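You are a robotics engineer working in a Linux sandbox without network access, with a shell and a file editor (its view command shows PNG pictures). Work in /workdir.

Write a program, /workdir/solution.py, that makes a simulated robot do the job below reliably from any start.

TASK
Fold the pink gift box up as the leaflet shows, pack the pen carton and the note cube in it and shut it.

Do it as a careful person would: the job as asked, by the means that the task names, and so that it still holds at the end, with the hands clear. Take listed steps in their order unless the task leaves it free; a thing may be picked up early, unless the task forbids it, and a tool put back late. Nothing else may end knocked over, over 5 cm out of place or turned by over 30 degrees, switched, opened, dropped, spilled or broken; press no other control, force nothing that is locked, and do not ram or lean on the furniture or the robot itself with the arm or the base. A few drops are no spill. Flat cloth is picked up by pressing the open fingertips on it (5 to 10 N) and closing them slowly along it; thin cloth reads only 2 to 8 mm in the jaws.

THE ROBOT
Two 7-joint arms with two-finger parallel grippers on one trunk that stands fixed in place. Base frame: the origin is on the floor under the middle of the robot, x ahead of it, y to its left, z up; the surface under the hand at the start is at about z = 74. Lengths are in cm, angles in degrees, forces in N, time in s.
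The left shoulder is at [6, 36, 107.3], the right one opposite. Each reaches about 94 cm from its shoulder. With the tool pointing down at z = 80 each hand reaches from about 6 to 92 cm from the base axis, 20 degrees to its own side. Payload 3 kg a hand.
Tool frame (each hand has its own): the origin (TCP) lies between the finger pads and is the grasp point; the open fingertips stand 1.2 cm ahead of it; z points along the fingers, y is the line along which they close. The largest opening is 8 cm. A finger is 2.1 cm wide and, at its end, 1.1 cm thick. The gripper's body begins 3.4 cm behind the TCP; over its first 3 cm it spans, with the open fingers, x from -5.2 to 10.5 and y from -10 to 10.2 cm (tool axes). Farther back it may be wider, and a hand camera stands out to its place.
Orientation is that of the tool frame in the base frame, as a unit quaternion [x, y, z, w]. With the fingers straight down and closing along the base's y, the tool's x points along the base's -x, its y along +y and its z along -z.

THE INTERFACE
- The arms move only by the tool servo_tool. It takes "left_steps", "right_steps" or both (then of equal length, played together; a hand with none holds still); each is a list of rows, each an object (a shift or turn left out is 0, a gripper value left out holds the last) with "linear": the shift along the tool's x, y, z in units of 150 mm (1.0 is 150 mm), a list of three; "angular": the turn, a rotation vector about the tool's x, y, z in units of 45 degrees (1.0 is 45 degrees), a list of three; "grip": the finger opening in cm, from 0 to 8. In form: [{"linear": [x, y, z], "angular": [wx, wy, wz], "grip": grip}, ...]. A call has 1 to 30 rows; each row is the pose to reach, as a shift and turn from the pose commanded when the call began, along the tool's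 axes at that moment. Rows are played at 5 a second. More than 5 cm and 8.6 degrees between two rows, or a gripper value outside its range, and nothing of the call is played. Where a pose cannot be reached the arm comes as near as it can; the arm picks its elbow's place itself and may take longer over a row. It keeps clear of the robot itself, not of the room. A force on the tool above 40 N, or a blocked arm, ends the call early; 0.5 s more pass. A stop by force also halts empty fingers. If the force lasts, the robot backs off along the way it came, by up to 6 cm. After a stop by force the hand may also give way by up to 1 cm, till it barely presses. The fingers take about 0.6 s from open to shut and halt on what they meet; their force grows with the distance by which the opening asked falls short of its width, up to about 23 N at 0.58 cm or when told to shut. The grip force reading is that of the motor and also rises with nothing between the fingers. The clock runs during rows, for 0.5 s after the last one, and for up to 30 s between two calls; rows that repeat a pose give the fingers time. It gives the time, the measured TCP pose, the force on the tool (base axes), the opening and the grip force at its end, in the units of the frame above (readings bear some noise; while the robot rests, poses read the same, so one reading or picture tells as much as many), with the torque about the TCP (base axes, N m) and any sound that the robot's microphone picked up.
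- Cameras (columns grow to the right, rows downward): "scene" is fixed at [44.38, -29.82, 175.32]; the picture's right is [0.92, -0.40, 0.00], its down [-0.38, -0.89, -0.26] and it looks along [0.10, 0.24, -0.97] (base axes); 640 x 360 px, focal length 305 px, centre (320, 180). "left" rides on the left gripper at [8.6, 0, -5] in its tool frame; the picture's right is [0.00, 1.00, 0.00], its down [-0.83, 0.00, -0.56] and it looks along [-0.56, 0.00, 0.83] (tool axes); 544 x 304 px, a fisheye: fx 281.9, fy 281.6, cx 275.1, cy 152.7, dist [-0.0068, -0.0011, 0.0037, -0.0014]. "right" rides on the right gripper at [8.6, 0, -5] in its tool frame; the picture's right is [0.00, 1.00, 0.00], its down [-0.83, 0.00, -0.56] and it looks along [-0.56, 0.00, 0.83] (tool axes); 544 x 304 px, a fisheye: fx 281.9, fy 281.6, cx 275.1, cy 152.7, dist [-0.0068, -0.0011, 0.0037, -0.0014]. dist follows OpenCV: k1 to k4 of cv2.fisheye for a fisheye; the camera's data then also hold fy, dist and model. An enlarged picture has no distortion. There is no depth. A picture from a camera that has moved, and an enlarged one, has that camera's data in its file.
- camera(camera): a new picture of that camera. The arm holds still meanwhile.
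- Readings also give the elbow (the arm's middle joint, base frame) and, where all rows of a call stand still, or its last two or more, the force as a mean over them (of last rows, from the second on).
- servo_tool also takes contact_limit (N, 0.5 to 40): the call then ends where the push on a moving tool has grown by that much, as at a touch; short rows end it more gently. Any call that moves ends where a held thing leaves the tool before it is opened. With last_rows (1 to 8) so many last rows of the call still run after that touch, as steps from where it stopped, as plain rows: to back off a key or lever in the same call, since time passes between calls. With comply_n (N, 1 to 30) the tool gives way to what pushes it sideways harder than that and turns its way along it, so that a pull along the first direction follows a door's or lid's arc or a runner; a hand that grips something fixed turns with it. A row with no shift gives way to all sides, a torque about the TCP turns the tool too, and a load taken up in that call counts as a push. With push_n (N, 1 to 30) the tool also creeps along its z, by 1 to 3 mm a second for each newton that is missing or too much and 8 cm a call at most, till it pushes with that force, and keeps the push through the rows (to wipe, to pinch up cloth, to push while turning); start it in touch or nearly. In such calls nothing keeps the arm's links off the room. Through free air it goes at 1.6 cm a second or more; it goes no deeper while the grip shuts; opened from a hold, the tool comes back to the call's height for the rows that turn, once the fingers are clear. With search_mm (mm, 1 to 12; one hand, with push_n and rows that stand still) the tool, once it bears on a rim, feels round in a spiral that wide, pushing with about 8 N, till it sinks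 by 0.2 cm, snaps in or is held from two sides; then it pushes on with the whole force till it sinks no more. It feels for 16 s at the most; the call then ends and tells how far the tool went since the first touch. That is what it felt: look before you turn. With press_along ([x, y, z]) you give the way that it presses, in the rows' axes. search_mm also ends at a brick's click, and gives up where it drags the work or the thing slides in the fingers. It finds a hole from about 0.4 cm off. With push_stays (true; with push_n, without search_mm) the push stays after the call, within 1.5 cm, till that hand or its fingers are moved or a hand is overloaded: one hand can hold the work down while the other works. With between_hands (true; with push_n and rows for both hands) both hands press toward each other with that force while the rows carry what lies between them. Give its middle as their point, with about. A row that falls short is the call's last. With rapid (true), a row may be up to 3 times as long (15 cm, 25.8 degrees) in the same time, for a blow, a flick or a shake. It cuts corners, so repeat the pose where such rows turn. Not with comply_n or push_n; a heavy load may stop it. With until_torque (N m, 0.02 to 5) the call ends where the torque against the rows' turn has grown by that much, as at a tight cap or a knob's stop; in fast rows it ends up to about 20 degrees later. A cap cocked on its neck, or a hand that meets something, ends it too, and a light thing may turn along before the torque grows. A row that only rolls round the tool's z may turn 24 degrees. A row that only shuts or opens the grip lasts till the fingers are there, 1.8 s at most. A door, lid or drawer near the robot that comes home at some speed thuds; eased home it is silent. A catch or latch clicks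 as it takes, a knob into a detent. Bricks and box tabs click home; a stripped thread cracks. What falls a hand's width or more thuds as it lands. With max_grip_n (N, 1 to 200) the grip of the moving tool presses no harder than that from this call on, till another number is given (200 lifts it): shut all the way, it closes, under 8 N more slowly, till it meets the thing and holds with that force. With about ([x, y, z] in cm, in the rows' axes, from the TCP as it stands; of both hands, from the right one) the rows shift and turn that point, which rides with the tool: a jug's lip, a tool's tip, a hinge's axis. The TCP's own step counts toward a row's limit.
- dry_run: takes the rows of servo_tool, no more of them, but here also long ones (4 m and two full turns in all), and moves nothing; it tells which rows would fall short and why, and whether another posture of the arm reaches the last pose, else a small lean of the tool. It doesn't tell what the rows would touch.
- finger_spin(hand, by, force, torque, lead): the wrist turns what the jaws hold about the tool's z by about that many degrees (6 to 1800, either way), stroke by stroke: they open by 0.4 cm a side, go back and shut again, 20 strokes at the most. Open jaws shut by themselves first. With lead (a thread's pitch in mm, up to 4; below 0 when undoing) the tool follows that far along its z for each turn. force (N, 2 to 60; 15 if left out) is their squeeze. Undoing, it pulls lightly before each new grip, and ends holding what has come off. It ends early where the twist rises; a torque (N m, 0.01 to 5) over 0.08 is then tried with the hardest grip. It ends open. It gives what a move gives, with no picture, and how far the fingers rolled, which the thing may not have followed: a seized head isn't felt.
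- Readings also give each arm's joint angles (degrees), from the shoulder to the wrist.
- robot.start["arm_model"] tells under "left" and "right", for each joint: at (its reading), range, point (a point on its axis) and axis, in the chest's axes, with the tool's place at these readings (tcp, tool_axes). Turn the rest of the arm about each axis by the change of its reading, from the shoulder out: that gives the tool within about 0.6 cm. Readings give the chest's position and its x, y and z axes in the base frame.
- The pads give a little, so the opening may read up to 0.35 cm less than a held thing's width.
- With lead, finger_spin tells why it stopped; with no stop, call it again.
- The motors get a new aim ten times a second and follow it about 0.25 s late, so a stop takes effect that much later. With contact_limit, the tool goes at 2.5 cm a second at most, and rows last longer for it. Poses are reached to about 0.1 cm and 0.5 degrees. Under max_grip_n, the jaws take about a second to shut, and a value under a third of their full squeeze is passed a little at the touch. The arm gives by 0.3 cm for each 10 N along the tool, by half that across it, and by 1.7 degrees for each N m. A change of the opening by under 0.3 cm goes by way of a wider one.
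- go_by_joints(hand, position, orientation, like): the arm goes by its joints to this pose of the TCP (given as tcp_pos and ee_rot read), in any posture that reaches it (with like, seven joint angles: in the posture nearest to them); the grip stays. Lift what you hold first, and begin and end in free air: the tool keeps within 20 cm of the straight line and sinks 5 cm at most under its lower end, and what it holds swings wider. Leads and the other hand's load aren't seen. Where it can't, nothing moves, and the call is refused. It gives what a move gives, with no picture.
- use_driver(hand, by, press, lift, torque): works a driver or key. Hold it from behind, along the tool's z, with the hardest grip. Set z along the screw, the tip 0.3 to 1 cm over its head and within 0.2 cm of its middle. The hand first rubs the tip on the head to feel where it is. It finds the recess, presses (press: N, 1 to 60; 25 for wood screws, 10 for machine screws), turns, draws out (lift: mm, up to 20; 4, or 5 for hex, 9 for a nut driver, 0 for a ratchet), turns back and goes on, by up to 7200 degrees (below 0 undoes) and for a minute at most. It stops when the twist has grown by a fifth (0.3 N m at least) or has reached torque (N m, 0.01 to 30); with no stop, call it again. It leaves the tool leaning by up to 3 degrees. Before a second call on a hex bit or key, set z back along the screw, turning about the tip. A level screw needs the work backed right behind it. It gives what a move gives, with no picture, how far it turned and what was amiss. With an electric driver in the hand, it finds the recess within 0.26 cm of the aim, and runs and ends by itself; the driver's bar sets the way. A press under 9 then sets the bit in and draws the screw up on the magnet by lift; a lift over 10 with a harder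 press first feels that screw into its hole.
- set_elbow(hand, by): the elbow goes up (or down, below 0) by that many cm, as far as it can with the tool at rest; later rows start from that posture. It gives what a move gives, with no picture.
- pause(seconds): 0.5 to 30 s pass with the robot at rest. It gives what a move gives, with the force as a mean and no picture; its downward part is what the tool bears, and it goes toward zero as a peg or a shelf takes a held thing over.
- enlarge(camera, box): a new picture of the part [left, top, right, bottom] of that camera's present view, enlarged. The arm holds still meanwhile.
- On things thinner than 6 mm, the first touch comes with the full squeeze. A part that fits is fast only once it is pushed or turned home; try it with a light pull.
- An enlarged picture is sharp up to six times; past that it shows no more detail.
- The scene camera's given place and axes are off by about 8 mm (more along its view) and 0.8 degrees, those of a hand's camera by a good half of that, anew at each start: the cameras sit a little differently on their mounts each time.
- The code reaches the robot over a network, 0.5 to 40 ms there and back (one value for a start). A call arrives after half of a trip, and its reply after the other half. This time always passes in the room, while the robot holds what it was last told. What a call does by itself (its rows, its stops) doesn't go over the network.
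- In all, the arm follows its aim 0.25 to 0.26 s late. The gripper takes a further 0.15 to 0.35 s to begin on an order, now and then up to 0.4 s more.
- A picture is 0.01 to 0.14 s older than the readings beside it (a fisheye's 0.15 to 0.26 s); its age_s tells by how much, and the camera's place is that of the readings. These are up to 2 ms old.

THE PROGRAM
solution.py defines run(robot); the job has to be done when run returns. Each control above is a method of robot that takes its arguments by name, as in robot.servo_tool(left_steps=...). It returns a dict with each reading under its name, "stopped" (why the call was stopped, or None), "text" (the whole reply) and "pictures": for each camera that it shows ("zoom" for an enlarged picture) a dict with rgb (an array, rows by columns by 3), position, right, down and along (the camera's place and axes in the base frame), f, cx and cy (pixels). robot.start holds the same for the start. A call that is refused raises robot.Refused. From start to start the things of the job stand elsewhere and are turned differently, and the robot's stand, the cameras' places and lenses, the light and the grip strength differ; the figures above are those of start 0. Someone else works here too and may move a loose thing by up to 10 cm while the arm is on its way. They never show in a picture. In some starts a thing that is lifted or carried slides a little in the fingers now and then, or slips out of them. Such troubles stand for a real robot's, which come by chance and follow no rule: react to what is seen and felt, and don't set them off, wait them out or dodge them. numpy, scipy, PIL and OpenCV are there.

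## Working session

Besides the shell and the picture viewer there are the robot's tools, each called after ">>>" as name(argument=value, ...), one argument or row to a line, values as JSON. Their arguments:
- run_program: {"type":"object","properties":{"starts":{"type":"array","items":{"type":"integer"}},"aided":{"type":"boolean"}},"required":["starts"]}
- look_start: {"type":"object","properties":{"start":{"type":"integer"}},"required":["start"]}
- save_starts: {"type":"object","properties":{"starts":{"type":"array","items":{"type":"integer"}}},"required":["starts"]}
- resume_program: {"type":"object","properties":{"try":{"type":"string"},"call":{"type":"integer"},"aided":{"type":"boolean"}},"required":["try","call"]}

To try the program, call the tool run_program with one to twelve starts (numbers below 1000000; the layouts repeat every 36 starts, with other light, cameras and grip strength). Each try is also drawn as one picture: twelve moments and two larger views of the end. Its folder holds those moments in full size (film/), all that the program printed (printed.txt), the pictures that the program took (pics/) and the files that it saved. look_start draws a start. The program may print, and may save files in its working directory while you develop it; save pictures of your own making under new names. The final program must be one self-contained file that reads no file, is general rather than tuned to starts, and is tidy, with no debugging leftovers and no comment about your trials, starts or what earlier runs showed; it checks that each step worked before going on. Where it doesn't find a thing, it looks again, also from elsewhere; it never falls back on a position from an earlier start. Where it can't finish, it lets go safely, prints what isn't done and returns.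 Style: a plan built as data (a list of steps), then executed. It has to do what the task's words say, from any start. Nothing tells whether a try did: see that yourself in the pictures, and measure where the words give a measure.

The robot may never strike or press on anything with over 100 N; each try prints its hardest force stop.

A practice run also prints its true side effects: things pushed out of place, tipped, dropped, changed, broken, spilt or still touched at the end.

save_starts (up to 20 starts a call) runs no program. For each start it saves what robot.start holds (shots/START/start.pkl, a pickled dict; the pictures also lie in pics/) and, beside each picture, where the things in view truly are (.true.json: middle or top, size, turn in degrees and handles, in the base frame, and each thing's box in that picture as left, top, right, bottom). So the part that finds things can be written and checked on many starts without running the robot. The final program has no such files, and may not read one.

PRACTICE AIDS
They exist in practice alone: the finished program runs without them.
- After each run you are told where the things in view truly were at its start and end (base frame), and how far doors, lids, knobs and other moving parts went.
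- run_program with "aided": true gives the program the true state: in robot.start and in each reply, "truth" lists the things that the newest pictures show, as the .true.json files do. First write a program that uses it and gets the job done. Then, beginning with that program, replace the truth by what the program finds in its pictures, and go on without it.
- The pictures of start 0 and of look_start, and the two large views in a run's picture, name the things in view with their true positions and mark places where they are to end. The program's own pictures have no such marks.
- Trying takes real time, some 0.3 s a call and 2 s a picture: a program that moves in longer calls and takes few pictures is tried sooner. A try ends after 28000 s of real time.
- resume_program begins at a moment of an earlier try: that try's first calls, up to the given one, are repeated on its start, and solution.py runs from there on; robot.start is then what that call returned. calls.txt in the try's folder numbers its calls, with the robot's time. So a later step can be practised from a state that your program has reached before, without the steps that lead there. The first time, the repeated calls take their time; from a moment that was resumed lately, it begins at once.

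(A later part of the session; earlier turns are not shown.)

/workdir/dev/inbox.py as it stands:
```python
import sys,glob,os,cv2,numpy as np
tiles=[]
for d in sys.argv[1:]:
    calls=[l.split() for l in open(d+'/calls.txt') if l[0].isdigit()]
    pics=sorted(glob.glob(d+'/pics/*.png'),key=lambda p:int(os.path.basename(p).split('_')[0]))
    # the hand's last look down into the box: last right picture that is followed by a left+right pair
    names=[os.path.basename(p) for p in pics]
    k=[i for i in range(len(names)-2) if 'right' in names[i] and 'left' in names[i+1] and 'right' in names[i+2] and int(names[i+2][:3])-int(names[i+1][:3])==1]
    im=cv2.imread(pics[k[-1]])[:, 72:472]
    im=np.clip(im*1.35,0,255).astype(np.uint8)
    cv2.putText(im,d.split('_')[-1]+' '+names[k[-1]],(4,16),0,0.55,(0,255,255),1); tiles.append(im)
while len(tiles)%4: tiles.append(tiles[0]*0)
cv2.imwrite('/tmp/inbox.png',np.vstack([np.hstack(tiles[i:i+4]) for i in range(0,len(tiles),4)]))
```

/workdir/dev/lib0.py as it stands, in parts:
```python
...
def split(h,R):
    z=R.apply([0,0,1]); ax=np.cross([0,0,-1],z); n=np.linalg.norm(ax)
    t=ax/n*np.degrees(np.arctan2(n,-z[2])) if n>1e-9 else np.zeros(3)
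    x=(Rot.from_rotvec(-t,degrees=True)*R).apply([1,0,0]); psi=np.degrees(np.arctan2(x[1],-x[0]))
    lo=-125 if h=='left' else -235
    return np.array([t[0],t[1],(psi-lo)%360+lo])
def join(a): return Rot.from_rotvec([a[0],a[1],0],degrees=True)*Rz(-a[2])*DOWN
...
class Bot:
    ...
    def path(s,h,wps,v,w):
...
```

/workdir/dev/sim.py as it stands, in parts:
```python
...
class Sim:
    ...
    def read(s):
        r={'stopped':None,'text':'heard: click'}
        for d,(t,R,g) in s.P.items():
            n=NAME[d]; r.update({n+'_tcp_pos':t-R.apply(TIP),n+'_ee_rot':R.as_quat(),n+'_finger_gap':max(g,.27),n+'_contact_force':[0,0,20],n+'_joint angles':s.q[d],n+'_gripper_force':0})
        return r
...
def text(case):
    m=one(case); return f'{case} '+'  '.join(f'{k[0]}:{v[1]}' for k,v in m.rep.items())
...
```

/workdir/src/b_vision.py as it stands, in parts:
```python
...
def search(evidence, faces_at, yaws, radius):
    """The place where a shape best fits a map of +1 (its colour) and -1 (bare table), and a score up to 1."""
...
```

```bash
cd /workdir; awk '/^== 7/{f=1} f' runs/099_start80/log.txt | cut -c1-330; for n in 76 77 78 79 81 82 83 84; do echo $n; grep '^!' runs/099_start$n/log.txt | grep -v click | cut -c1-200; done
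```

```text
== 7 stand the front wall up after call 81 t=159.3 box(46.2, 0.1, -90.0, 0) bw=21 fw=62 low=1
  #82 r(7.6,-4.7,2.4) g0.3 box(46.1, -0.1, -90.0, 1) fw=119
    fit_box [46 -0.2 -89.9] err [0 -0.2 0.1] share 0.62 {}
  #84 l(-7.6,-3.7,5.9) g0.0 
  #85 l(-7.5,-3.6,4.9) F[-1 -1 3] g0.0 box(46.0, -0.1, -90.0, 0) 
  #86 r(7.4,-4.7,2.3) g0.3 
  #87 r(7.4,-4.7,2.2) g2.48 
  #88 [lF[-1 -1 4]] r(7.4,-1.9,7.1) g2.48 
  #89 r(18.6,0.1,9.9) g7.03 
  #90 l(-7.4,-1.9,3.8) F[-3 -2 10] g0.0 fw=140 lfe=-5 rfe=-5
  #91 [lF[0 0 7]] r(18.6,1.0,1.4) g7.03 lfe=-8 rfe=-8
! #92 [lF[0 -2 4]] r(18.5,1.0,0.55) g7.03 J[-30  35  37 143 -50  11 -38] stopped in row 4 (right hand): the force on the tool passed its limit at 40 N (the readings are from after the stop); the commanded pose is now the me box(46.3, -0.1, -90.0, 0) 
  #93 [lF[-1 -1 4]] r(18.5,1.0,0.54) g7.02 TOUCH fw=138 lfe=-6 rfe=-6
FAILED 7 stand the front wall up Blocked('the hand was blocked') 
76
77
! #132 r(7.1,-6.0,2.5) g0.25 J[-19  47  48 127 -63  24 -14] stopped in row 2 (right hand): the force on the tool passed its limit at 40 N (the readings are from after the stop); the commanded pose is 
78
79
81
82
! #127 r(7.0,-5.8,2.6) g0.26 J[-24  43  47 133 -64  20 -16] stopped in row 2 (right hand): the force on the tool passed its limit at 40 N (the readings are from after the stop); the commanded pose is 
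83
84
```

```bash
cd /workdir; awk '/^== 29/{f=1} /TRY 4.2/{f=0} f' runs/099_start78/log.txt | cut -c1-200 | head -80; cat dev/berth.py; python3 dev/inbox.py runs/099* 2>&1 | tail -1
```

```text
== 29 pack the pen carton after call 277 t=592.8 box(55.1, 4.5, -90.0, 0) lbe=90 lfe=90 liw=97 llw=95 low=90 lwt=82 rbe=90 rfe=90 riw=98 rlw=94 row=90 rwt=81
  #278 l(-38.5,1.4,13.0) g8.0 
    search_item pen carton [57 43 0] err [0.5 0.1 0] score 0.82
    fit_item [57 43 -0.2] err [0.5 0.1 -0.2] share 0.89
  #280 l(-38.5,0.6,0.8) g8.0 
  #281 l(-38.5,0.6,0.8) g4.04 
  #282 l(-38.5,0.6,4.5) g4.04 
  #283 l(-21.2,-8.1,8.0) g4.04 
    fit_box [55.2 4.5 -89.8] err [0.1 0 0.2] share 0.88 {}
  #285 l(-0.9,-2.3,8.0) g4.04 
  #286 l(-1.0,-2.3,8.0) g4.04 
    pen_in_fingers [-2.28 -2.23 8.16]
  #288 l(1.2,-2.3,8.0) g4.04 
  #289 l(1.2,-2.3,5.9) g4.01 TOUCH 
    pen_in_fingers [-0.19 -2.13 5.86]
  #291 l(1.5,-2.3,5.9) g4.01 
  #292 l(1.5,-2.3,5.9) g4.7 
  #293 l(1.4,-2.3,10.9) g4.7 
  #294 l(-0.0,-2.4,13.8) g8.0 
  #296 l(-27.2,-9.1,21.9) g8.0 
  #297 l(-27.0,-5.1,24.0) g8.0 r(27.0,-5.0,24.0) g7.97 
    fit_box [55.2 4.6 -90.2] err [0.1 0.1 -0.2] share 0.86 {'back': 83, 'lid': -31}
    fit_item [52.8 4.8 -86.8] err [-0.2 -3 4.2] share 0.39
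    packed True
== 30 pack the note cube after call 299 t=625.7 box(55.1, 4.5, -90.0, 0) lbe=90 lfe=90 liw=97 llw=95 low=90 lwt=82 rbe=90 rfe=90 riw=98 rlw=94 row=90 rwt=81
  #300 r(39.1,-9.6,12.8) g7.97 
  #301 r(39.1,-9.6,12.8) g7.97 
    search_item note cube [48.5 -34 0] err [0.6 0.3 0] score 0.77
    fit_item [48.1 -34.3 0.3] err [0.2 0 0.3] share 0.79
  #303 r(39.0,-8.0,1.4) g7.97 
  #304 r(39.0,-8.0,1.4) g5.02 
  #305 r(39.0,-8.0,4.5) g5.02 
  #306 r(21.2,-8.0,8.0) g5.02 
    fit_box [55.2 4.7 -90.8] err [0.1 0.2 -0.8] share 0.91 {}
  #308 r(0.1,2.0,7.9) g5.02 
  #309 r(-0.1,2.0,8.0) g5.02 
  #310 r(-0.0,2.2,4.0) g5.02 TOUCH 
  #311 r(-0.0,2.3,4.4) g5.02 
  #312 r(-0.0,2.3,3.7) g5.02 TOUCH 
  #313 r(0.0,2.7,4.2) g5.02 
  #314 r(-0.2,2.7,3.7) g5.02 TOUCH box(55.4, 4.6, -90.0, 0) 
  #315 r(-0.2,2.7,3.7) g6.5 
  #316 r(-0.1,2.7,8.6) g6.5 
  #317 r(0.1,-0.1,14.1) g7.99 
  #319 r(26.8,-8.8,22.0) g7.99 
  #320 l(-27.0,-5.0,24.0) g8.0 r(26.9,-5.1,24.1) g7.99 
  #321 r(26.9,-5.1,24.1) g7.99 
    fit_box [55.5 4.6 -90.6] err [0.1 0 -0.6] share 0.80 {'back': 83, 'lid': -31}
    fit_item [58.5 4.8 -90.4] err [-0.1 0 -0.4] share 0.64
    packed True
== 31 shut the lid after call 323 t=666.5 box(55.4, 4.6, -90.0, 0) lbe=90 lfe=90 liw=97 llw=95 low=90 lwt=82 rbe=90 rfe=90 riw=98 rlw=94 row=90 rwt=81
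  TRY 6 0
  #324 l(0.0,16.0,25.2) g0.0 r(-0.1,-13.7,7.0) g4.0 
  #325 l(0.1,16.1,12.1) g0.0 r(0.1,-7.7,6.1) g4.0 
  #326 r(-0.1,-6.3,5.7) g4.0 box(55.5, 4.6, -91.0, 0) 
  #327 l(0.1,2.1,8.9) F[0 1 3] g0.0 bw=88 l=58
  #328 r(-0.2,-12.2,13.0) g4.0 
    fit_box [55.4 4.5 -91] err [0 -0.1 0] share 0.80 {'lid': 56, 'flap': 52}
    STATE down box(55.4, 4.6, -91.0, 0) bw=88 fw=88 lbe=90 liw=97 llw=95 lwt=82 l=57 rbe=90 riw=98 rlw=94 rwt=81 tf=48
    fit_box [55.4 4.7 -91.2] err [0 0.1 -0.2] share 0.59 {'lid': 53}
  #331 [lF[-1 4 7]] r(-0.1,-4.9,8.9) F[0 -5 -1] g4.0 l=54 tf=104
    fit_box [55.4 4.7 -91.1] err [0 0.1 -0.1] share 0.62 {'lid': 50}
    bend_flap_under True
    STATE bent box(55.4, 4.6, -91.0, 0) bw=88 fw=88 lfe=90 llw=95 lwt=82 l=54 rbe=90 rfe=90 riw=98 rlw=94 rwt=81 tf=104
  #333 l(-0.0,1.5,7.9) F[1 4 7] g0.0 r(0.0,-5.6,6.9) F[0 -4 -3] g4.0 l=68
    STATE 35 19 box(55.4, 4.6, -91.0, 0) bw=89 fw=88 lfe=90 liw=97 llw=95 lwt=82 l=68 rfe=90 riw=98 rlw=94 rwt=81 tf=104
  #334 l(-0.0,1.1,6.8) F[-1 -1 6] g0.0 r(-0.0,-6.4,6.9) g4.0 l=80 tf=95
    STATE 19 10 box(55.4, 4.6, -91.0, 0) bw=89 fw=88 lbe=90 liw=97 llw=95 lwt=82 l=80 rbe=90 riw=98 rlw=94 rwt=81 tf=95
  #335 l(-0.0,1.8,8.8) g0.0 r(-0.0,-4.7,8.7) g4.0 box(55.9, 4.6, -91.0, 0) 
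    STATE 10 33 box(55.9, 4.6, -91.0, 0) bw=89 fw=88 liw=97 llw=95 lwt=82 l=81 rbe=90 rfe=90 riw=98 rlw=94 rwt=81 tf=95
  #336 r(0.0,-11.2,8.0) g4.0 
  #337 l(-0.1,6.9,21.9) g0.0 r(0.0,-15.2,10.9) g4.0 
  #338 r(24.0,-12.3,20.0) g4.0 
  #339 l(-16.1,3.9,26.9) g7.98 
  #340 l(-27.1,-5.1,23.9) g7.98 r(27.0,-5.2,24.0) g7.98 
    fit_box [56.1 4.6 -91.4] err [0.2 0 -0.4] share 0.72 {'lid': 80}
    fit_box [56.2 4.6 -91.2] err [0.3 0 -0.2] share 0.66 {'lid': 39}
import sys,re,numpy as np
for d in sys.argv[1:]:
    L=open(d+'/log.txt').read().split('\n'); out=[]
    for i,l in enumerate(L):
        if 'packed' in l and 'fit_item' in L[i-1]:
            def tr(s):
                m=re.search(r'\[([^\]]*)\] err \[([^\]]*)\]',s); return np.array(m[1].split(),float)-np.array(m[2].split(),float)
            it,bx=tr(L[i-1]),tr(L[i-2]); c,s=np.cos(np.radians(bx[2])),np.sin(np.radians(bx[2])); dx=it[:2]-bx[:2]
            out.append(f"u={dx@[c,s]:.2f} v={dx@[-s,c]:.2f} share={L[i-1].split()[-1]}")
    seg=L[[i for i,l in enumerate(L) if l.startswith('== 30')][0]:] if any(l.startswith('== 30') for l in L) else []
    low=[re.search(r'#\d+ (r\([^)]*\)[^g]*)g[45]\.\d+ *(TOUCH)?',l) for l in seg[:30]]
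    low=[m[1]+(m[2] or '') for m in low if m and abs(float(m[1][2:].split(',')[0]))<2 and float(m[1].split(',')[2].split(')')[0])<5]
    print(d[5:],*out,low,sep=' | ')
```

```bash
cd /workdir; for n in 76 77 79 83 84 81 82; do echo "--- $n"; awk '/TRY 6 0/{f=1} /STATE 10 33/{f=0} f' runs/099_start$n/log.txt | grep -E '#' | tail -4 | cut -c1-170; done
```

```text
--- 76
  #351 [lF[0 5 5]] r(-0.1,-4.8,9.0) F[0 -5 -1] g4.04 l=50 tf=111
  #353 l(0.2,1.5,7.8) F[-1 3 10] g0.0 r(-0.0,-5.6,7.0) F[2 -4 -3] g3.98 l=66
  #354 l(0.1,1.4,7.4) g0.0 r(-0.1,-6.1,6.9) g4.01 TOUCH l=71 tf=100
  #355 l(0.1,1.9,8.7) g0.0 r(0.0,-4.5,8.7) g4.01 box(56.2, 4.3, -91.0, 0) 
--- 77
  #332 [lF[0 6 6]] r(-0.0,-4.6,8.9) F[0 -6 -1] g3.95 box(55.3, 4.3, -89.0, 0) l=52 tf=111
  #334 l(-0.1,1.6,7.8) F[-1 1 9] g0.01 r(-0.1,-5.4,6.9) F[1 -5 -3] g3.95 l=67
  #335 l(-0.1,1.5,7.7) F[0 1 4] g0.01 r(-0.0,-5.7,6.8) g3.94 TOUCH l=69 tf=100
  #336 l(-0.1,1.9,8.7) g0.01 r(-0.1,-4.4,8.7) g3.95 box(55.9, 4.2, -89.0, 0) l=82 tf=96
--- 79
  #332 [lF[0 5 6]] r(-0.1,-4.8,8.8) F[0 -5 -1] g4.0 l=52 tf=108
  #334 l(0.1,1.7,7.8) F[0 4 9] g0.02 r(-0.0,-5.6,6.8) F[0 -4 -2] g4.0 l=67
  #335 l(0.1,1.4,7.3) g0.02 r(0.1,-6.0,6.8) g4.0 TOUCH l=73 tf=99
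  #336 l(0.0,1.9,8.8) g0.02 r(-0.1,-4.5,8.7) g4.0 box(55.8, 9.2, -90.0, 0) 
--- 83
  #322 [lF[0 5 6]] r(-0.0,-4.8,8.8) F[1 -6 -1] g4.01 box(55.1, 0.0, -89.0, 0) l=56 tf=104
  #324 l(-0.0,1.5,7.9) F[-1 5 9] g0.0 r(-0.0,-5.5,6.8) F[0 -6 -3] g3.99 box(55.1, 0.0, -90.0, 0) l=69 tf=106
  #325 l(-0.0,1.3,7.5) g0.0 r(0.1,-5.9,6.7) g3.99 TOUCH box(55.1, -0.1, -89.0, 0) l=72 tf=97
  #326 l(-0.1,1.9,8.6) g0.0 r(-0.0,-4.6,8.8) g3.99 box(55.7, -0.1, -90.0, 0) l=80 tf=95
--- 84
  #312 [lF[0 4 5]] r(0.0,-4.7,8.9) F[-1 -4 0] g3.98 l=48 tf=113
  #314 l(-0.1,1.5,7.8) F[-1 1 10] g0.01 r(0.0,-5.5,6.8) F[0 -5 -3] g3.98 l=65 tf=115
  #315 l(-0.1,1.1,7.1) g0.01 r(0.1,-6.2,6.9) g3.98 TOUCH l=73 tf=100
  #316 l(-0.0,2.0,8.8) g0.01 r(-0.1,-4.5,8.7) g3.98 box(55.9, 9.0, -90.0, 0) l=66
--- 81
  #325 [lF[0 5 6]] r(0.0,-4.8,9.1) F[-1 -5 -1] g3.99 l=52 tf=106
  #327 l(0.0,1.5,7.9) F[-1 4 8] g0.02 r(0.0,-5.7,7.2) F[0 -5 -1] g4.01 l=67 tf=103
  #328 l(0.1,1.1,7.0) F[-2 -2 8] g0.02 r(-0.0,-6.5,7.0) g4.01 l=77 tf=97
  #329 l(0.1,1.9,8.7) g0.02 r(-0.0,-4.8,8.8) g4.01 box(53.4, 0.2, -90.0, 0) 
--- 82
  #334 [lF[0 5 5]] r(0.0,-4.7,9.0) F[-2 -5 0] g4.0 l=54 tf=108
  #336 l(-0.0,1.5,7.7) F[-3 5 8] g0.0 r(0.1,-5.6,6.9) F[-1 -5 -2] g3.99 l=70 tf=102
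  #337 l(0.0,1.0,6.8) F[0 2 4] g0.0 r(-0.1,-6.3,6.9) g3.99 l=80 tf=96
  #338 l(0.0,1.9,8.8) g0.0 r(0.1,-4.6,8.7) g3.99 box(54.3, -0.4, -90.0, 0) 
```

```bash
cd /workdir; python3 - <<'E'
from PIL import Image, ImageDraw
import glob,json
fs=sorted(glob.glob('runs/099_start78/pics/*.png'))
# pictures of steps 29 and 30
L=[f for f in fs if 320<=int(f.split('/')[-1][:3])<=375]
print([f.split('/')[-1] for f in L])
W,H=544,304
L=L[:15]
im=Image.new('RGB',(W*3,H*5))
for i,f in enumerate(L):
    a=Image.open(f).convert('RGB').resize((W,H)); ImageDraw.Draw(a).text((4,4),f.split('/')[-1],fill='yellow'); im.paste(a,((i%3)*W,(i//3)*H))
im.save('/tmp/a.png')
E
grep -h -A1 "pen_in_fingers" runs/09[2-9]*/log.txt | grep pen_in | awk '{print $2,$3,$4,$5}' | paste - - | head -60 | column -c 200
```

```text
['320_left.png', '321_right.png', '324_left.png', '329_right.png', '332_left.png', '335_left.png', '340_left.png', '343_left.png', '344_right.png', '348_right.png', '353_left.png', '364_right.png', '369_left.png', '370_right.png']bash: column: command not found
```

View /tmp/a.png

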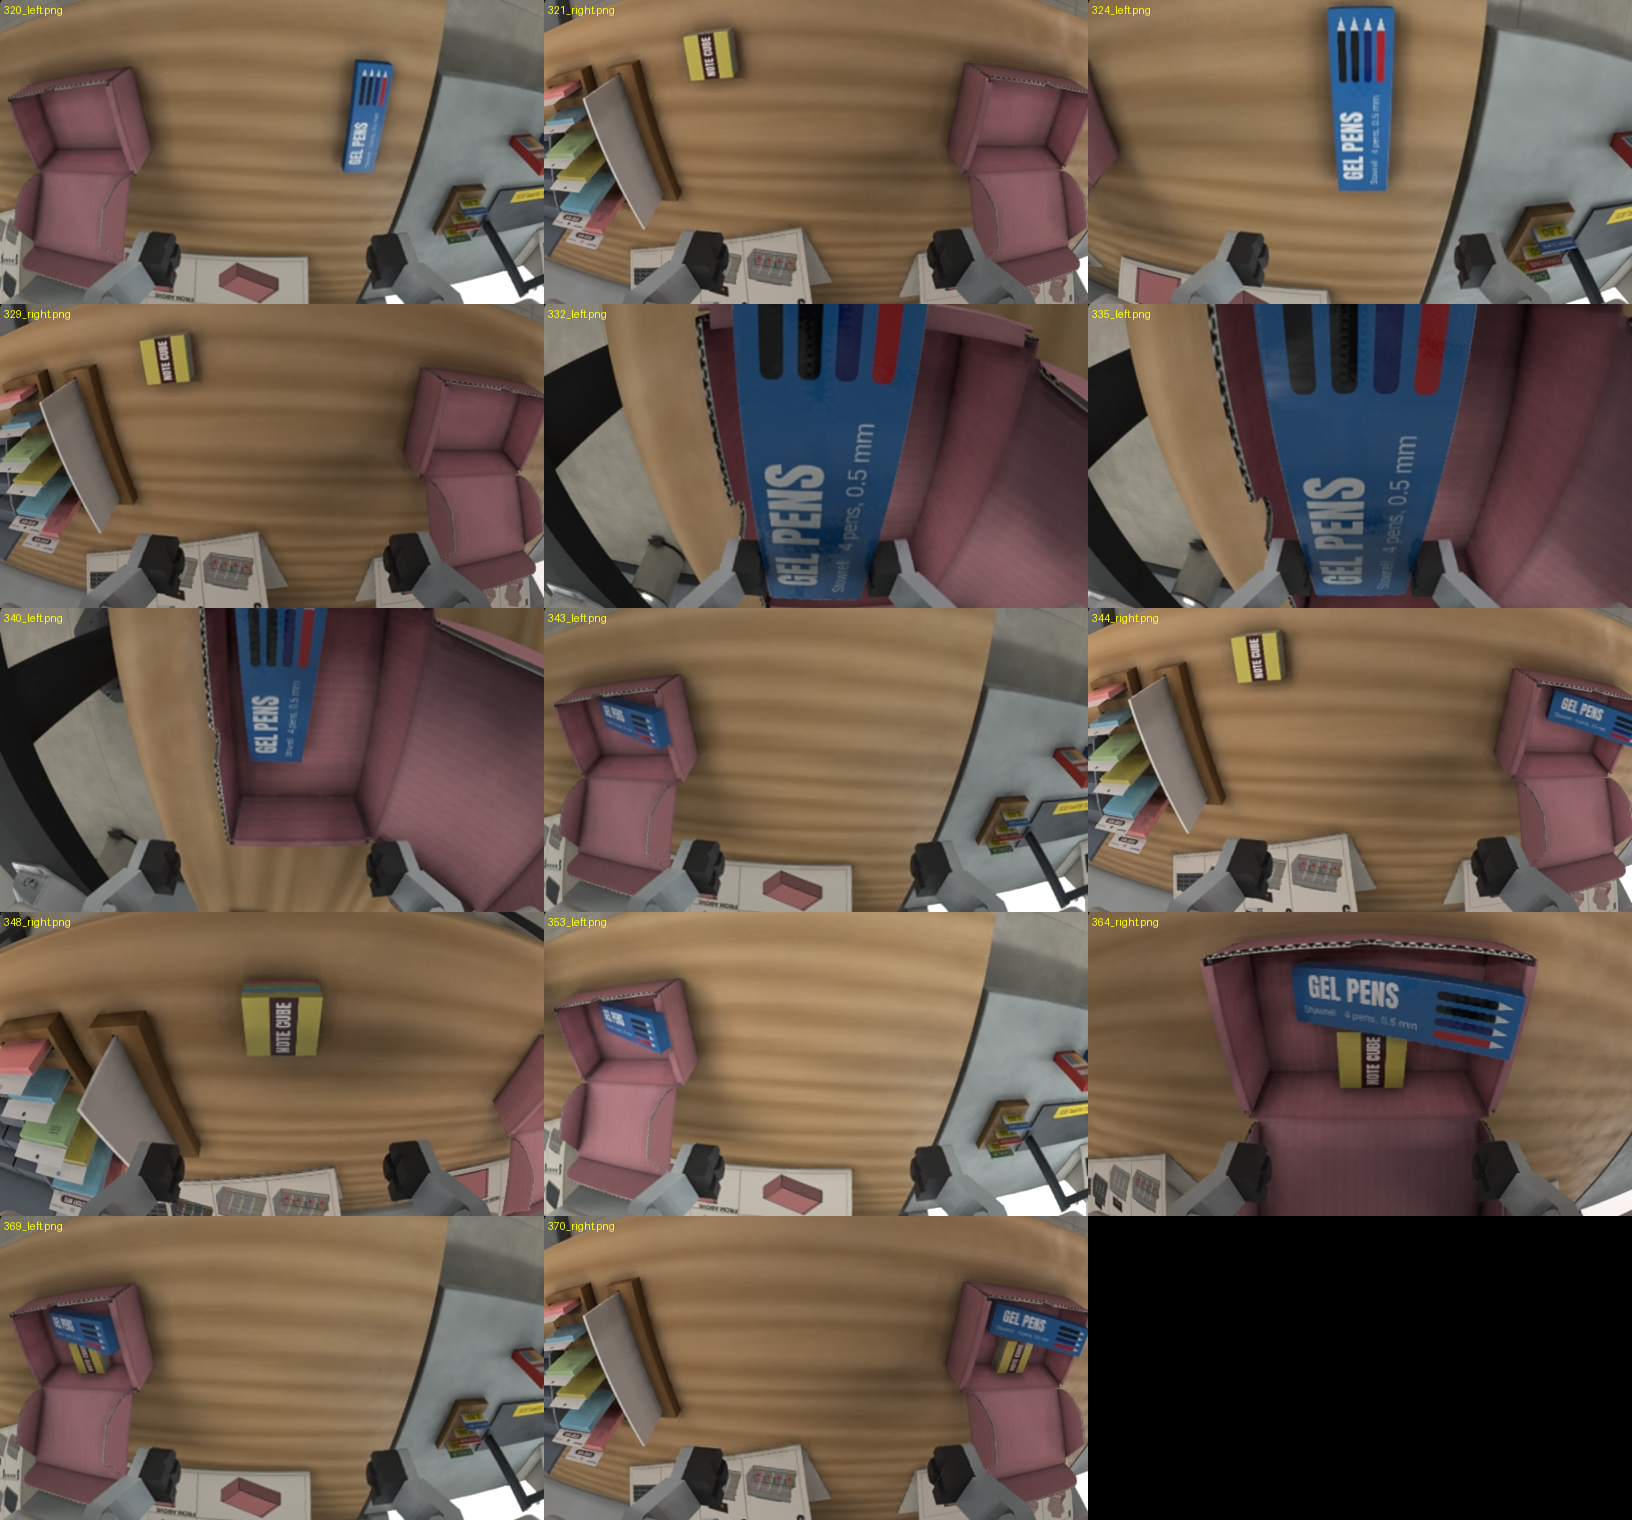

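```bash
cd /workdir; python3 - <<'E'
import re,glob,os,numpy as np
rows=[]
for d in sorted(glob.glob('runs/08[1-9]*')+glob.glob('runs/09*')):
    if not os.path.exists(d+'/log.txt'): continue
    L=open(d+'/log.txt').read().split('\n'); o=[]
    for i,l in enumerate(L):
        if 'pen_in_fingers' in l:
            m=re.search(r'l\(([-\d.]+),([-\d.]+),([-\d.]+)\)',L[i-1]); p=re.search(r'\[([^\]]*)\]',l)
            o.append('%s@%s%s'%(round(float(p[1].split()[0])-float(m[1])-1,1) if p else None,m[3],'T' if 'TOUCH' in L[i-1] else ''))
    if o: rows.append(d[5:]+' '+' '.join(o))
print(' | '.join(rows))
E
python3 dev/berth.py runs/09[23689]* 2>/dev/null | awk -F'|' '{print $1,$2,$3}' | grep u= ; python3 - <<'E'
import re,glob,os
o=[]
for d in sorted(glob.glob('/workdir/runs/09*')):
    if not os.path.exists(d+'/jlog.txt'): continue
    L=open(d+'/log.txt').read(); J={int(l.split()[0]):l for l in open(d+'/jlog.txt')}
    a=re.search(r'== 8 .*?after call (\d+)',L); b=re.search(r'#(\d+) [^\n]*r\(18\.[4-6],(1\.[01]|0\.9),1\.[2-5]\)',L)
    c=re.search(r'== 10 .*?after call (\d+)',L)
    def j(n):
        while n not in J: n-=1
        return re.search(r'right (\[[^\]]*\])',J[n])[1].replace(' ','')
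    if b: print(d[-12:],j(int(b[1])), c and j(int(c[1])), 'JOLT9' if re.search(r'! #\d+ r\(7\.\d,-[56]\.\d,2\.\d\)',L) else '')
E
```

```text
088_start49 0.4@8.0 0.3@4.0T | 088_start56 0.2@8.1 0.3@4.0 | 088_start71 -0.4@8.0 -0.4@4.0 | 089_start47 0.2@7.9 0.2@4.0 | 089_start50 -0.2@8.0 -0.1@4.0T | 089_start51 0.5@8.0 0.5@4.0 | 089_start55 0.2@8.1 0.1@4.0 | 089_start57 0.2@8.1 0.1@4.1 | 089_start71 0.2@8.0 0.3@4.0T | 092_start60 0.4@8.0 0.3@4.0 | 092_start61 0.3@8.0 0.3@4.0T | 092_start63 0.2@8.1 0.1@4.2 | 092_start65 0.0@8.0 -0.0@4.0T | 092_start68 0.0@8.0 0.1@4.0T | 092_start69 -0.2@8.0 -0.1@4.0T | 092_start70 0.7@8.0 0.6@4.1 | 092_start71 0.2@8.0 0.2@4.0T | 093_start12 0.0@8.1 -0.0@4.0 | 093_start23 0.2@8.0 0.2@4.0 | 093_start31 0.4@8.1 0.3@4.0T | 093_start51 0.3@7.9 0.2@4.0T | 093_start68 0.4@8.0 0.4@4.0T | 093_start70 0.2@8.1 0.2@4.0 | 093_start71 0.6@7.9 0.6@4.0T | 096_start23 0.2@8.0 0.2@4.0 | 096_start31 0.1@8.0 0.1@4.0 | 096_start50 -0.1@8.0 -0.1@4.0T | 096_start55 0.5@8.0 0.5@4.0 | 096_start57 0.2@8.0 0.2@4.0T | 096_start63 -0.3@8.0 -0.3@4.0T | 098_start112 0.1@8.0 0.2@4.2 | 098_start113 0.3@8.1 0.4@4.0T | 098_start119 0.3@8.0 0.3@4.0T | 098_start121 0.3@8.0 0.4@4.0 | 099_start76 0.1@7.9 0.1@4.0T | 099_start77 -0.0@8.0 0.0@4.0 | 099_start78 -2.3@8.0 -2.4@5.9T | 099_start79 0.3@8.1 0.4@4.0 | 099_start81 -0.1@7.9 -0.1@4.0 | 099_start82 0.3@8.0 0.3@4.0T | 099_start83 -0.2@8.1 -0.2@4.0 | 099_start84 0.3@8.0 0.4@4.0
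092_start60   u=-0.34 v=-2.19 share=0.86   u=-0.05 v=2.90 share=0.76 
092_start61   u=0.10 v=-2.20 share=0.98   u=-0.10 v=2.80 share=0.73 
092_start63   u=0.10 v=-1.80 share=0.88   u=0.00 v=2.90 share=0.65 
092_start65   u=-0.10 v=-2.10 share=0.94   u=-0.20 v=2.90 share=0.58 
092_start68   u=-0.10 v=-1.80 share=0.97   u=-0.10 v=2.90 share=0.75 
092_start69   u=-0.30 v=-2.10 share=0.99   u=-0.30 v=2.60 share=0.83 
092_start70   u=-0.20 v=-2.00 share=0.98   []
092_start71   u=-0.00 v=-2.10 share=0.97   u=0.10 v=2.80 share=0.68 
093_start12   u=-0.20 v=-2.30 share=0.99   u=-0.30 v=3.20 share=0.74 
093_start23   u=-0.10 v=-2.00 share=0.98   u=0.10 v=2.90 share=0.48 
093_start31   u=-0.10 v=-2.00 share=0.99   u=0.00 v=2.80 share=0.39 
093_start51   u=-0.13 v=-2.00 share=0.97   u=-0.05 v=2.90 share=0.52 
093_start68   u=-0.20 v=-2.20 share=0.97   u=0.00 v=2.90 share=0.69 
093_start70   u=-0.10 v=-2.00 share=0.99   u=-0.40 v=2.80 share=0.78 
093_start71   u=-0.20 v=-2.00 share=0.97   u=-0.10 v=2.90 share=0.69 
096_start23   u=-0.30 v=-1.90 share=0.96   u=-0.30 v=3.10 share=0.79 
096_start31   u=-0.00 v=-2.20 share=1.00   u=0.00 v=3.00 share=0.77 
096_start50   u=-0.30 v=-2.00 share=0.97   u=0.00 v=2.80 share=0.77 
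096_start55   u=-0.26 v=-2.30 share=1.00   u=0.05 v=2.80 share=0.65 
096_start57   u=-0.30 v=-2.00 share=0.99   u=0.00 v=3.00 share=0.69 
096_start63   u=-0.10 v=-2.10 share=0.97   u=0.00 v=2.80 share=0.53 
098_start112   u=-0.20 v=-2.00 share=0.98   u=-0.20 v=2.90 share=0.76 
098_start113   u=-0.50 v=-2.10 share=0.96   u=-0.10 v=3.10 share=0.56 
098_start119   u=-38.60 v=0.60 share=0.26   u=-0.10 v=-2.10 share=0.97 
098_start121   u=-0.20 v=-2.10 share=0.99   u=-0.10 v=3.00 share=0.59 
099_start76   u=-0.30 v=-2.10 share=0.95   u=0.00 v=3.00 share=0.56 
099_start77   u=-0.30 v=-2.20 share=0.93   u=-0.20 v=2.90 share=0.68 
099_start78   u=-3.30 v=-2.10 share=0.39   u=-0.20 v=3.20 share=0.64 
099_start79   u=-0.20 v=-2.10 share=0.97   u=0.00 v=3.20 share=0.74 
099_start81   u=-0.04 v=-2.20 share=1.00   u=0.00 v=3.20 share=0.61 
099_start82   u=-0.04 v=-2.10 share=0.97   u=0.00 v=3.20 share=0.66 
099_start83   u=-0.00 v=-2.10 share=0.89   u=0.00 v=2.90 share=0.74 
099_start84   u=-0.30 v=-2.00 share=0.98   u=-0.10 v=3.20 share=0.57 Traceback (most recent call last):
  File "<stdin>", line 11, in <module>
  File "<stdin>", line 10, in j
TypeError: 'NoneType' object is not subscriptable
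```

```bash
cd /workdir; ls; ls src dev; wc -l src/*.py; cat dev/b.sh; diff -r src dev/src_v3 | head -300
```

```text
__pycache__
dev
pics
runs
shots
solution.py
src
start0
dev:
b.sh
berth.py
cap.py
carve.py
carve2.py
carve3.py
cmpfit.py
cmpfit2.py
exp1.py
final_v1.py
final_v2.py
final_v3.py
fm.py
g8.py
geo.py
ik.py
inbox.py
inj.py
j6.py
l.sh
layouts.pkl
lib0.py
m2.py
mk.sh
mock.py
mt.py
off.py
post.py
probe.py
probe2.py
res.py
s.sh
show.py
sim.py
sim5.py
src_before_tidy
src_v3
st1.py
t_swing.py
tail.py
util.py
v.png

src:
a_model.py
b_vision.py
c_arms.py
d_job.py
e_fold.py
f_close.py
z_plan.py
  150 src/a_model.py
  216 src/b_vision.py
  210 src/c_arms.py
  385 src/d_job.py
  434 src/e_fold.py
  259 src/f_close.py
   65 src/z_plan.py
 1719 total
#!/bin/bash
# build solution.py = src/* + dev tail + stdin ; "final" = no tail
cd /workdir
if [ "$1" = final ]; then cat src/*.py > solution.py; else cat src/*.py dev/tail.py - > solution.py; fi
python3 -m py_compile solution.py
diff -r src/b_vision.py dev/src_v3/b_vision.py
154,156c154,155
<         result = least_squares(lambda step: misses(values + step * doubt), np.zeros(len(guess)),
<                                loss="cauchy", f_scale=reach / 4, max_nfev=8)
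<         values = values + result.x * doubt
---
>         result = least_squares(misses, values, loss="cauchy", f_scale=reach / 4, x_scale=doubt, max_nfev=8)
>         values = result.x
diff -r src/e_fold.py dev/src_v3/e_fold.py
32,44d31
< def confirm(job, side, expected, doubts, least, complaint, otherwise=()):
<     """Check that creases are bent by at least these angles. Before giving up, look again from higher up."""
<     for rise in (0, 4, 4):
<         if rise:
<             job.arms.stage(side, job.arms.shifted(side, (0, 0, rise)))
<         job.folds.update(expected)
<         with suppress(Failed):
<             measure(job, [side], doubts, otherwise)
<             if all(job.folds[name] / angle >= 1 for name, angle in least.items()):
<                 return
<     raise Failed(complaint)
< 
< 
208c195,197
<     confirm(job, LEFT, {"back": 21}, {"back": 8}, {"back": 13}, "the back wall has not come up")
---
>     job.folds["back"] = 21
>     measure(job, [LEFT], {"back": 8})
>     require(job.folds["back"] > 13, "the back wall has not come up")
377,378c366,368
<     outer = "outer", side
<     confirm(job, side, {outer: 37}, {outer: 8}, {outer: 25}, "the side wall has not come up", [{outer: 0}, {outer: 18}])
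---
>     job.folds["outer", side] = 37
>     measure(job, [side], {("outer", side): 8}, [{("outer", side): angle} for angle in (0, 18)])
>     require(job.folds["outer", side] > 25, "the side wall has not come up")
diff -r src/f_close.py dev/src_v3/f_close.py
58,59c58,60
<     confirm(job, LEFT, {"back": 84, "lid": -31, "flap": 50}, {"lid": 8, "flap": 10}, {"lid": -22, "flap": 35},
<             "tuck flap and lid are not bent as they should be")
---
>     job.folds.update(back=84, lid=-31, flap=52)
>     measure(job, [LEFT], {"lid": 8, "flap": 10})
>     require(job.folds["flap"] > 35 and lid_ajar(job) > 118, "tuck flap and lid are not bent as they should be")
159,160c160,161
< def behind_lid(job, ajar, near, gap=0.0):
<     """Shut fingertips that push the lid from behind: on its far edge at first, at last this near to its crease."""
---
> def behind_lid(job, ajar, gap=0.0):
>     """Shut fingertips that push the lid from behind: on its far edge at first, then nearer its crease."""
162,163c163,164
<     along = np.interp(ajar, (35, 47, 55, 72, 80), (near, 6, 7, 11, LID))
<     tip = on_lid(ajar, along) + (CARD / 2 + gap) * np.array([s, c]) + 1.05 * np.array([lean_c, -lean_s])
---
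>     face = on_lid(ajar, np.interp(ajar, (47, 55, 72, 80), (6, 7, 11, LID))) + (CARD / 2 + gap) * np.array([s, c])
>     tip = face + 1.05 * np.clip((ajar - 15) / 4, -1, 1) * np.array([lean_c, -lean_s])
174c175
< def bring_lid_down(job, near):
---
> def bring_lid_down(job):
177c178
<     start = behind_lid(job, ajar, near, gap=1.5)
---
>     start = behind_lid(job, ajar, gap=1.5)
184c185
<     arms.move(LEFT, *(behind_lid(job, angle, near) for angle in sweep(ajar, 35, 4)), STILL)
---
>     arms.move(LEFT, *(behind_lid(job, angle) for angle in sweep(ajar, 35, 4)), STILL)
207,214c208,216
< def tuck_flap_in(job, near, lower):
<     """Lower the bent flap behind the front wall with both hands, and let it go once its edge is well inside."""
<     arms, ajar, stages = job.arms, sweep(35, 10, 1.2), (10, 17, 22.5, 28.5, 35)
<     depths = np.interp(ajar, stages, (-6.3, -5.35, -5.02, -4.75, -4.42))
<     heights = np.interp(ajar, stages, (6.85, 6.85, 7.3 - lower / 3, 8.05 - lower / 1.5, 8.95 - lower))
<     arms.together({LEFT: [behind_lid(job, angle, near) for angle in ajar],
<                    RIGHT: [at_front(job, *spot) for spot in zip(depths, heights)]}, contact_limit=11)
<     arms.move(RIGHT, at_front(job, -9, 7), at_front(job, -9, 4), speed=1)
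---
> def tuck_flap_in(job, lower):
>     """Lower the bent flap behind the front wall with both hands. Tells whether it met no resistance."""
>     arms, ajar = job.arms, sweep(35, 17, 1.2)
>     depths = np.interp(ajar, (17, 22.5, 28.5, 35), (-5.35, -5.02, -4.75, -4.42))
>     heights = np.interp(ajar, (17, 22.5, 28.5, 35), (6.7, 7.3 - lower / 3, 8.05 - lower / 1.5, 8.95 - lower))
>     entered = arms.together({LEFT: [behind_lid(job, angle) for angle in ajar],
>                              RIGHT: [at_front(job, *spot) for spot in zip(depths, heights)]}, contact_limit=11)
>     arms.move(RIGHT, at_front(job, -9, 6.9), at_front(job, -9, 4), speed=1)
>     return entered and arms.force(LEFT)[2] < 11
246,251c248,250
<     for near, lower in ((6, 0), (4.2, 0.3), (4.2, 0.5), (3.5, 0.5)):
<         bring_lid_down(job, near)
<         home = bend_flap_under(job, lower)
<         if home:
<             tuck_flap_in(job, near, lower)
<             home = press_lid_home(job)
---
>     for lower in (0, 0.3, 0.5, 0.5):
>         bring_lid_down(job)
>         home = bend_flap_under(job, lower) and tuck_flap_in(job, lower) and press_lid_home(job)
```

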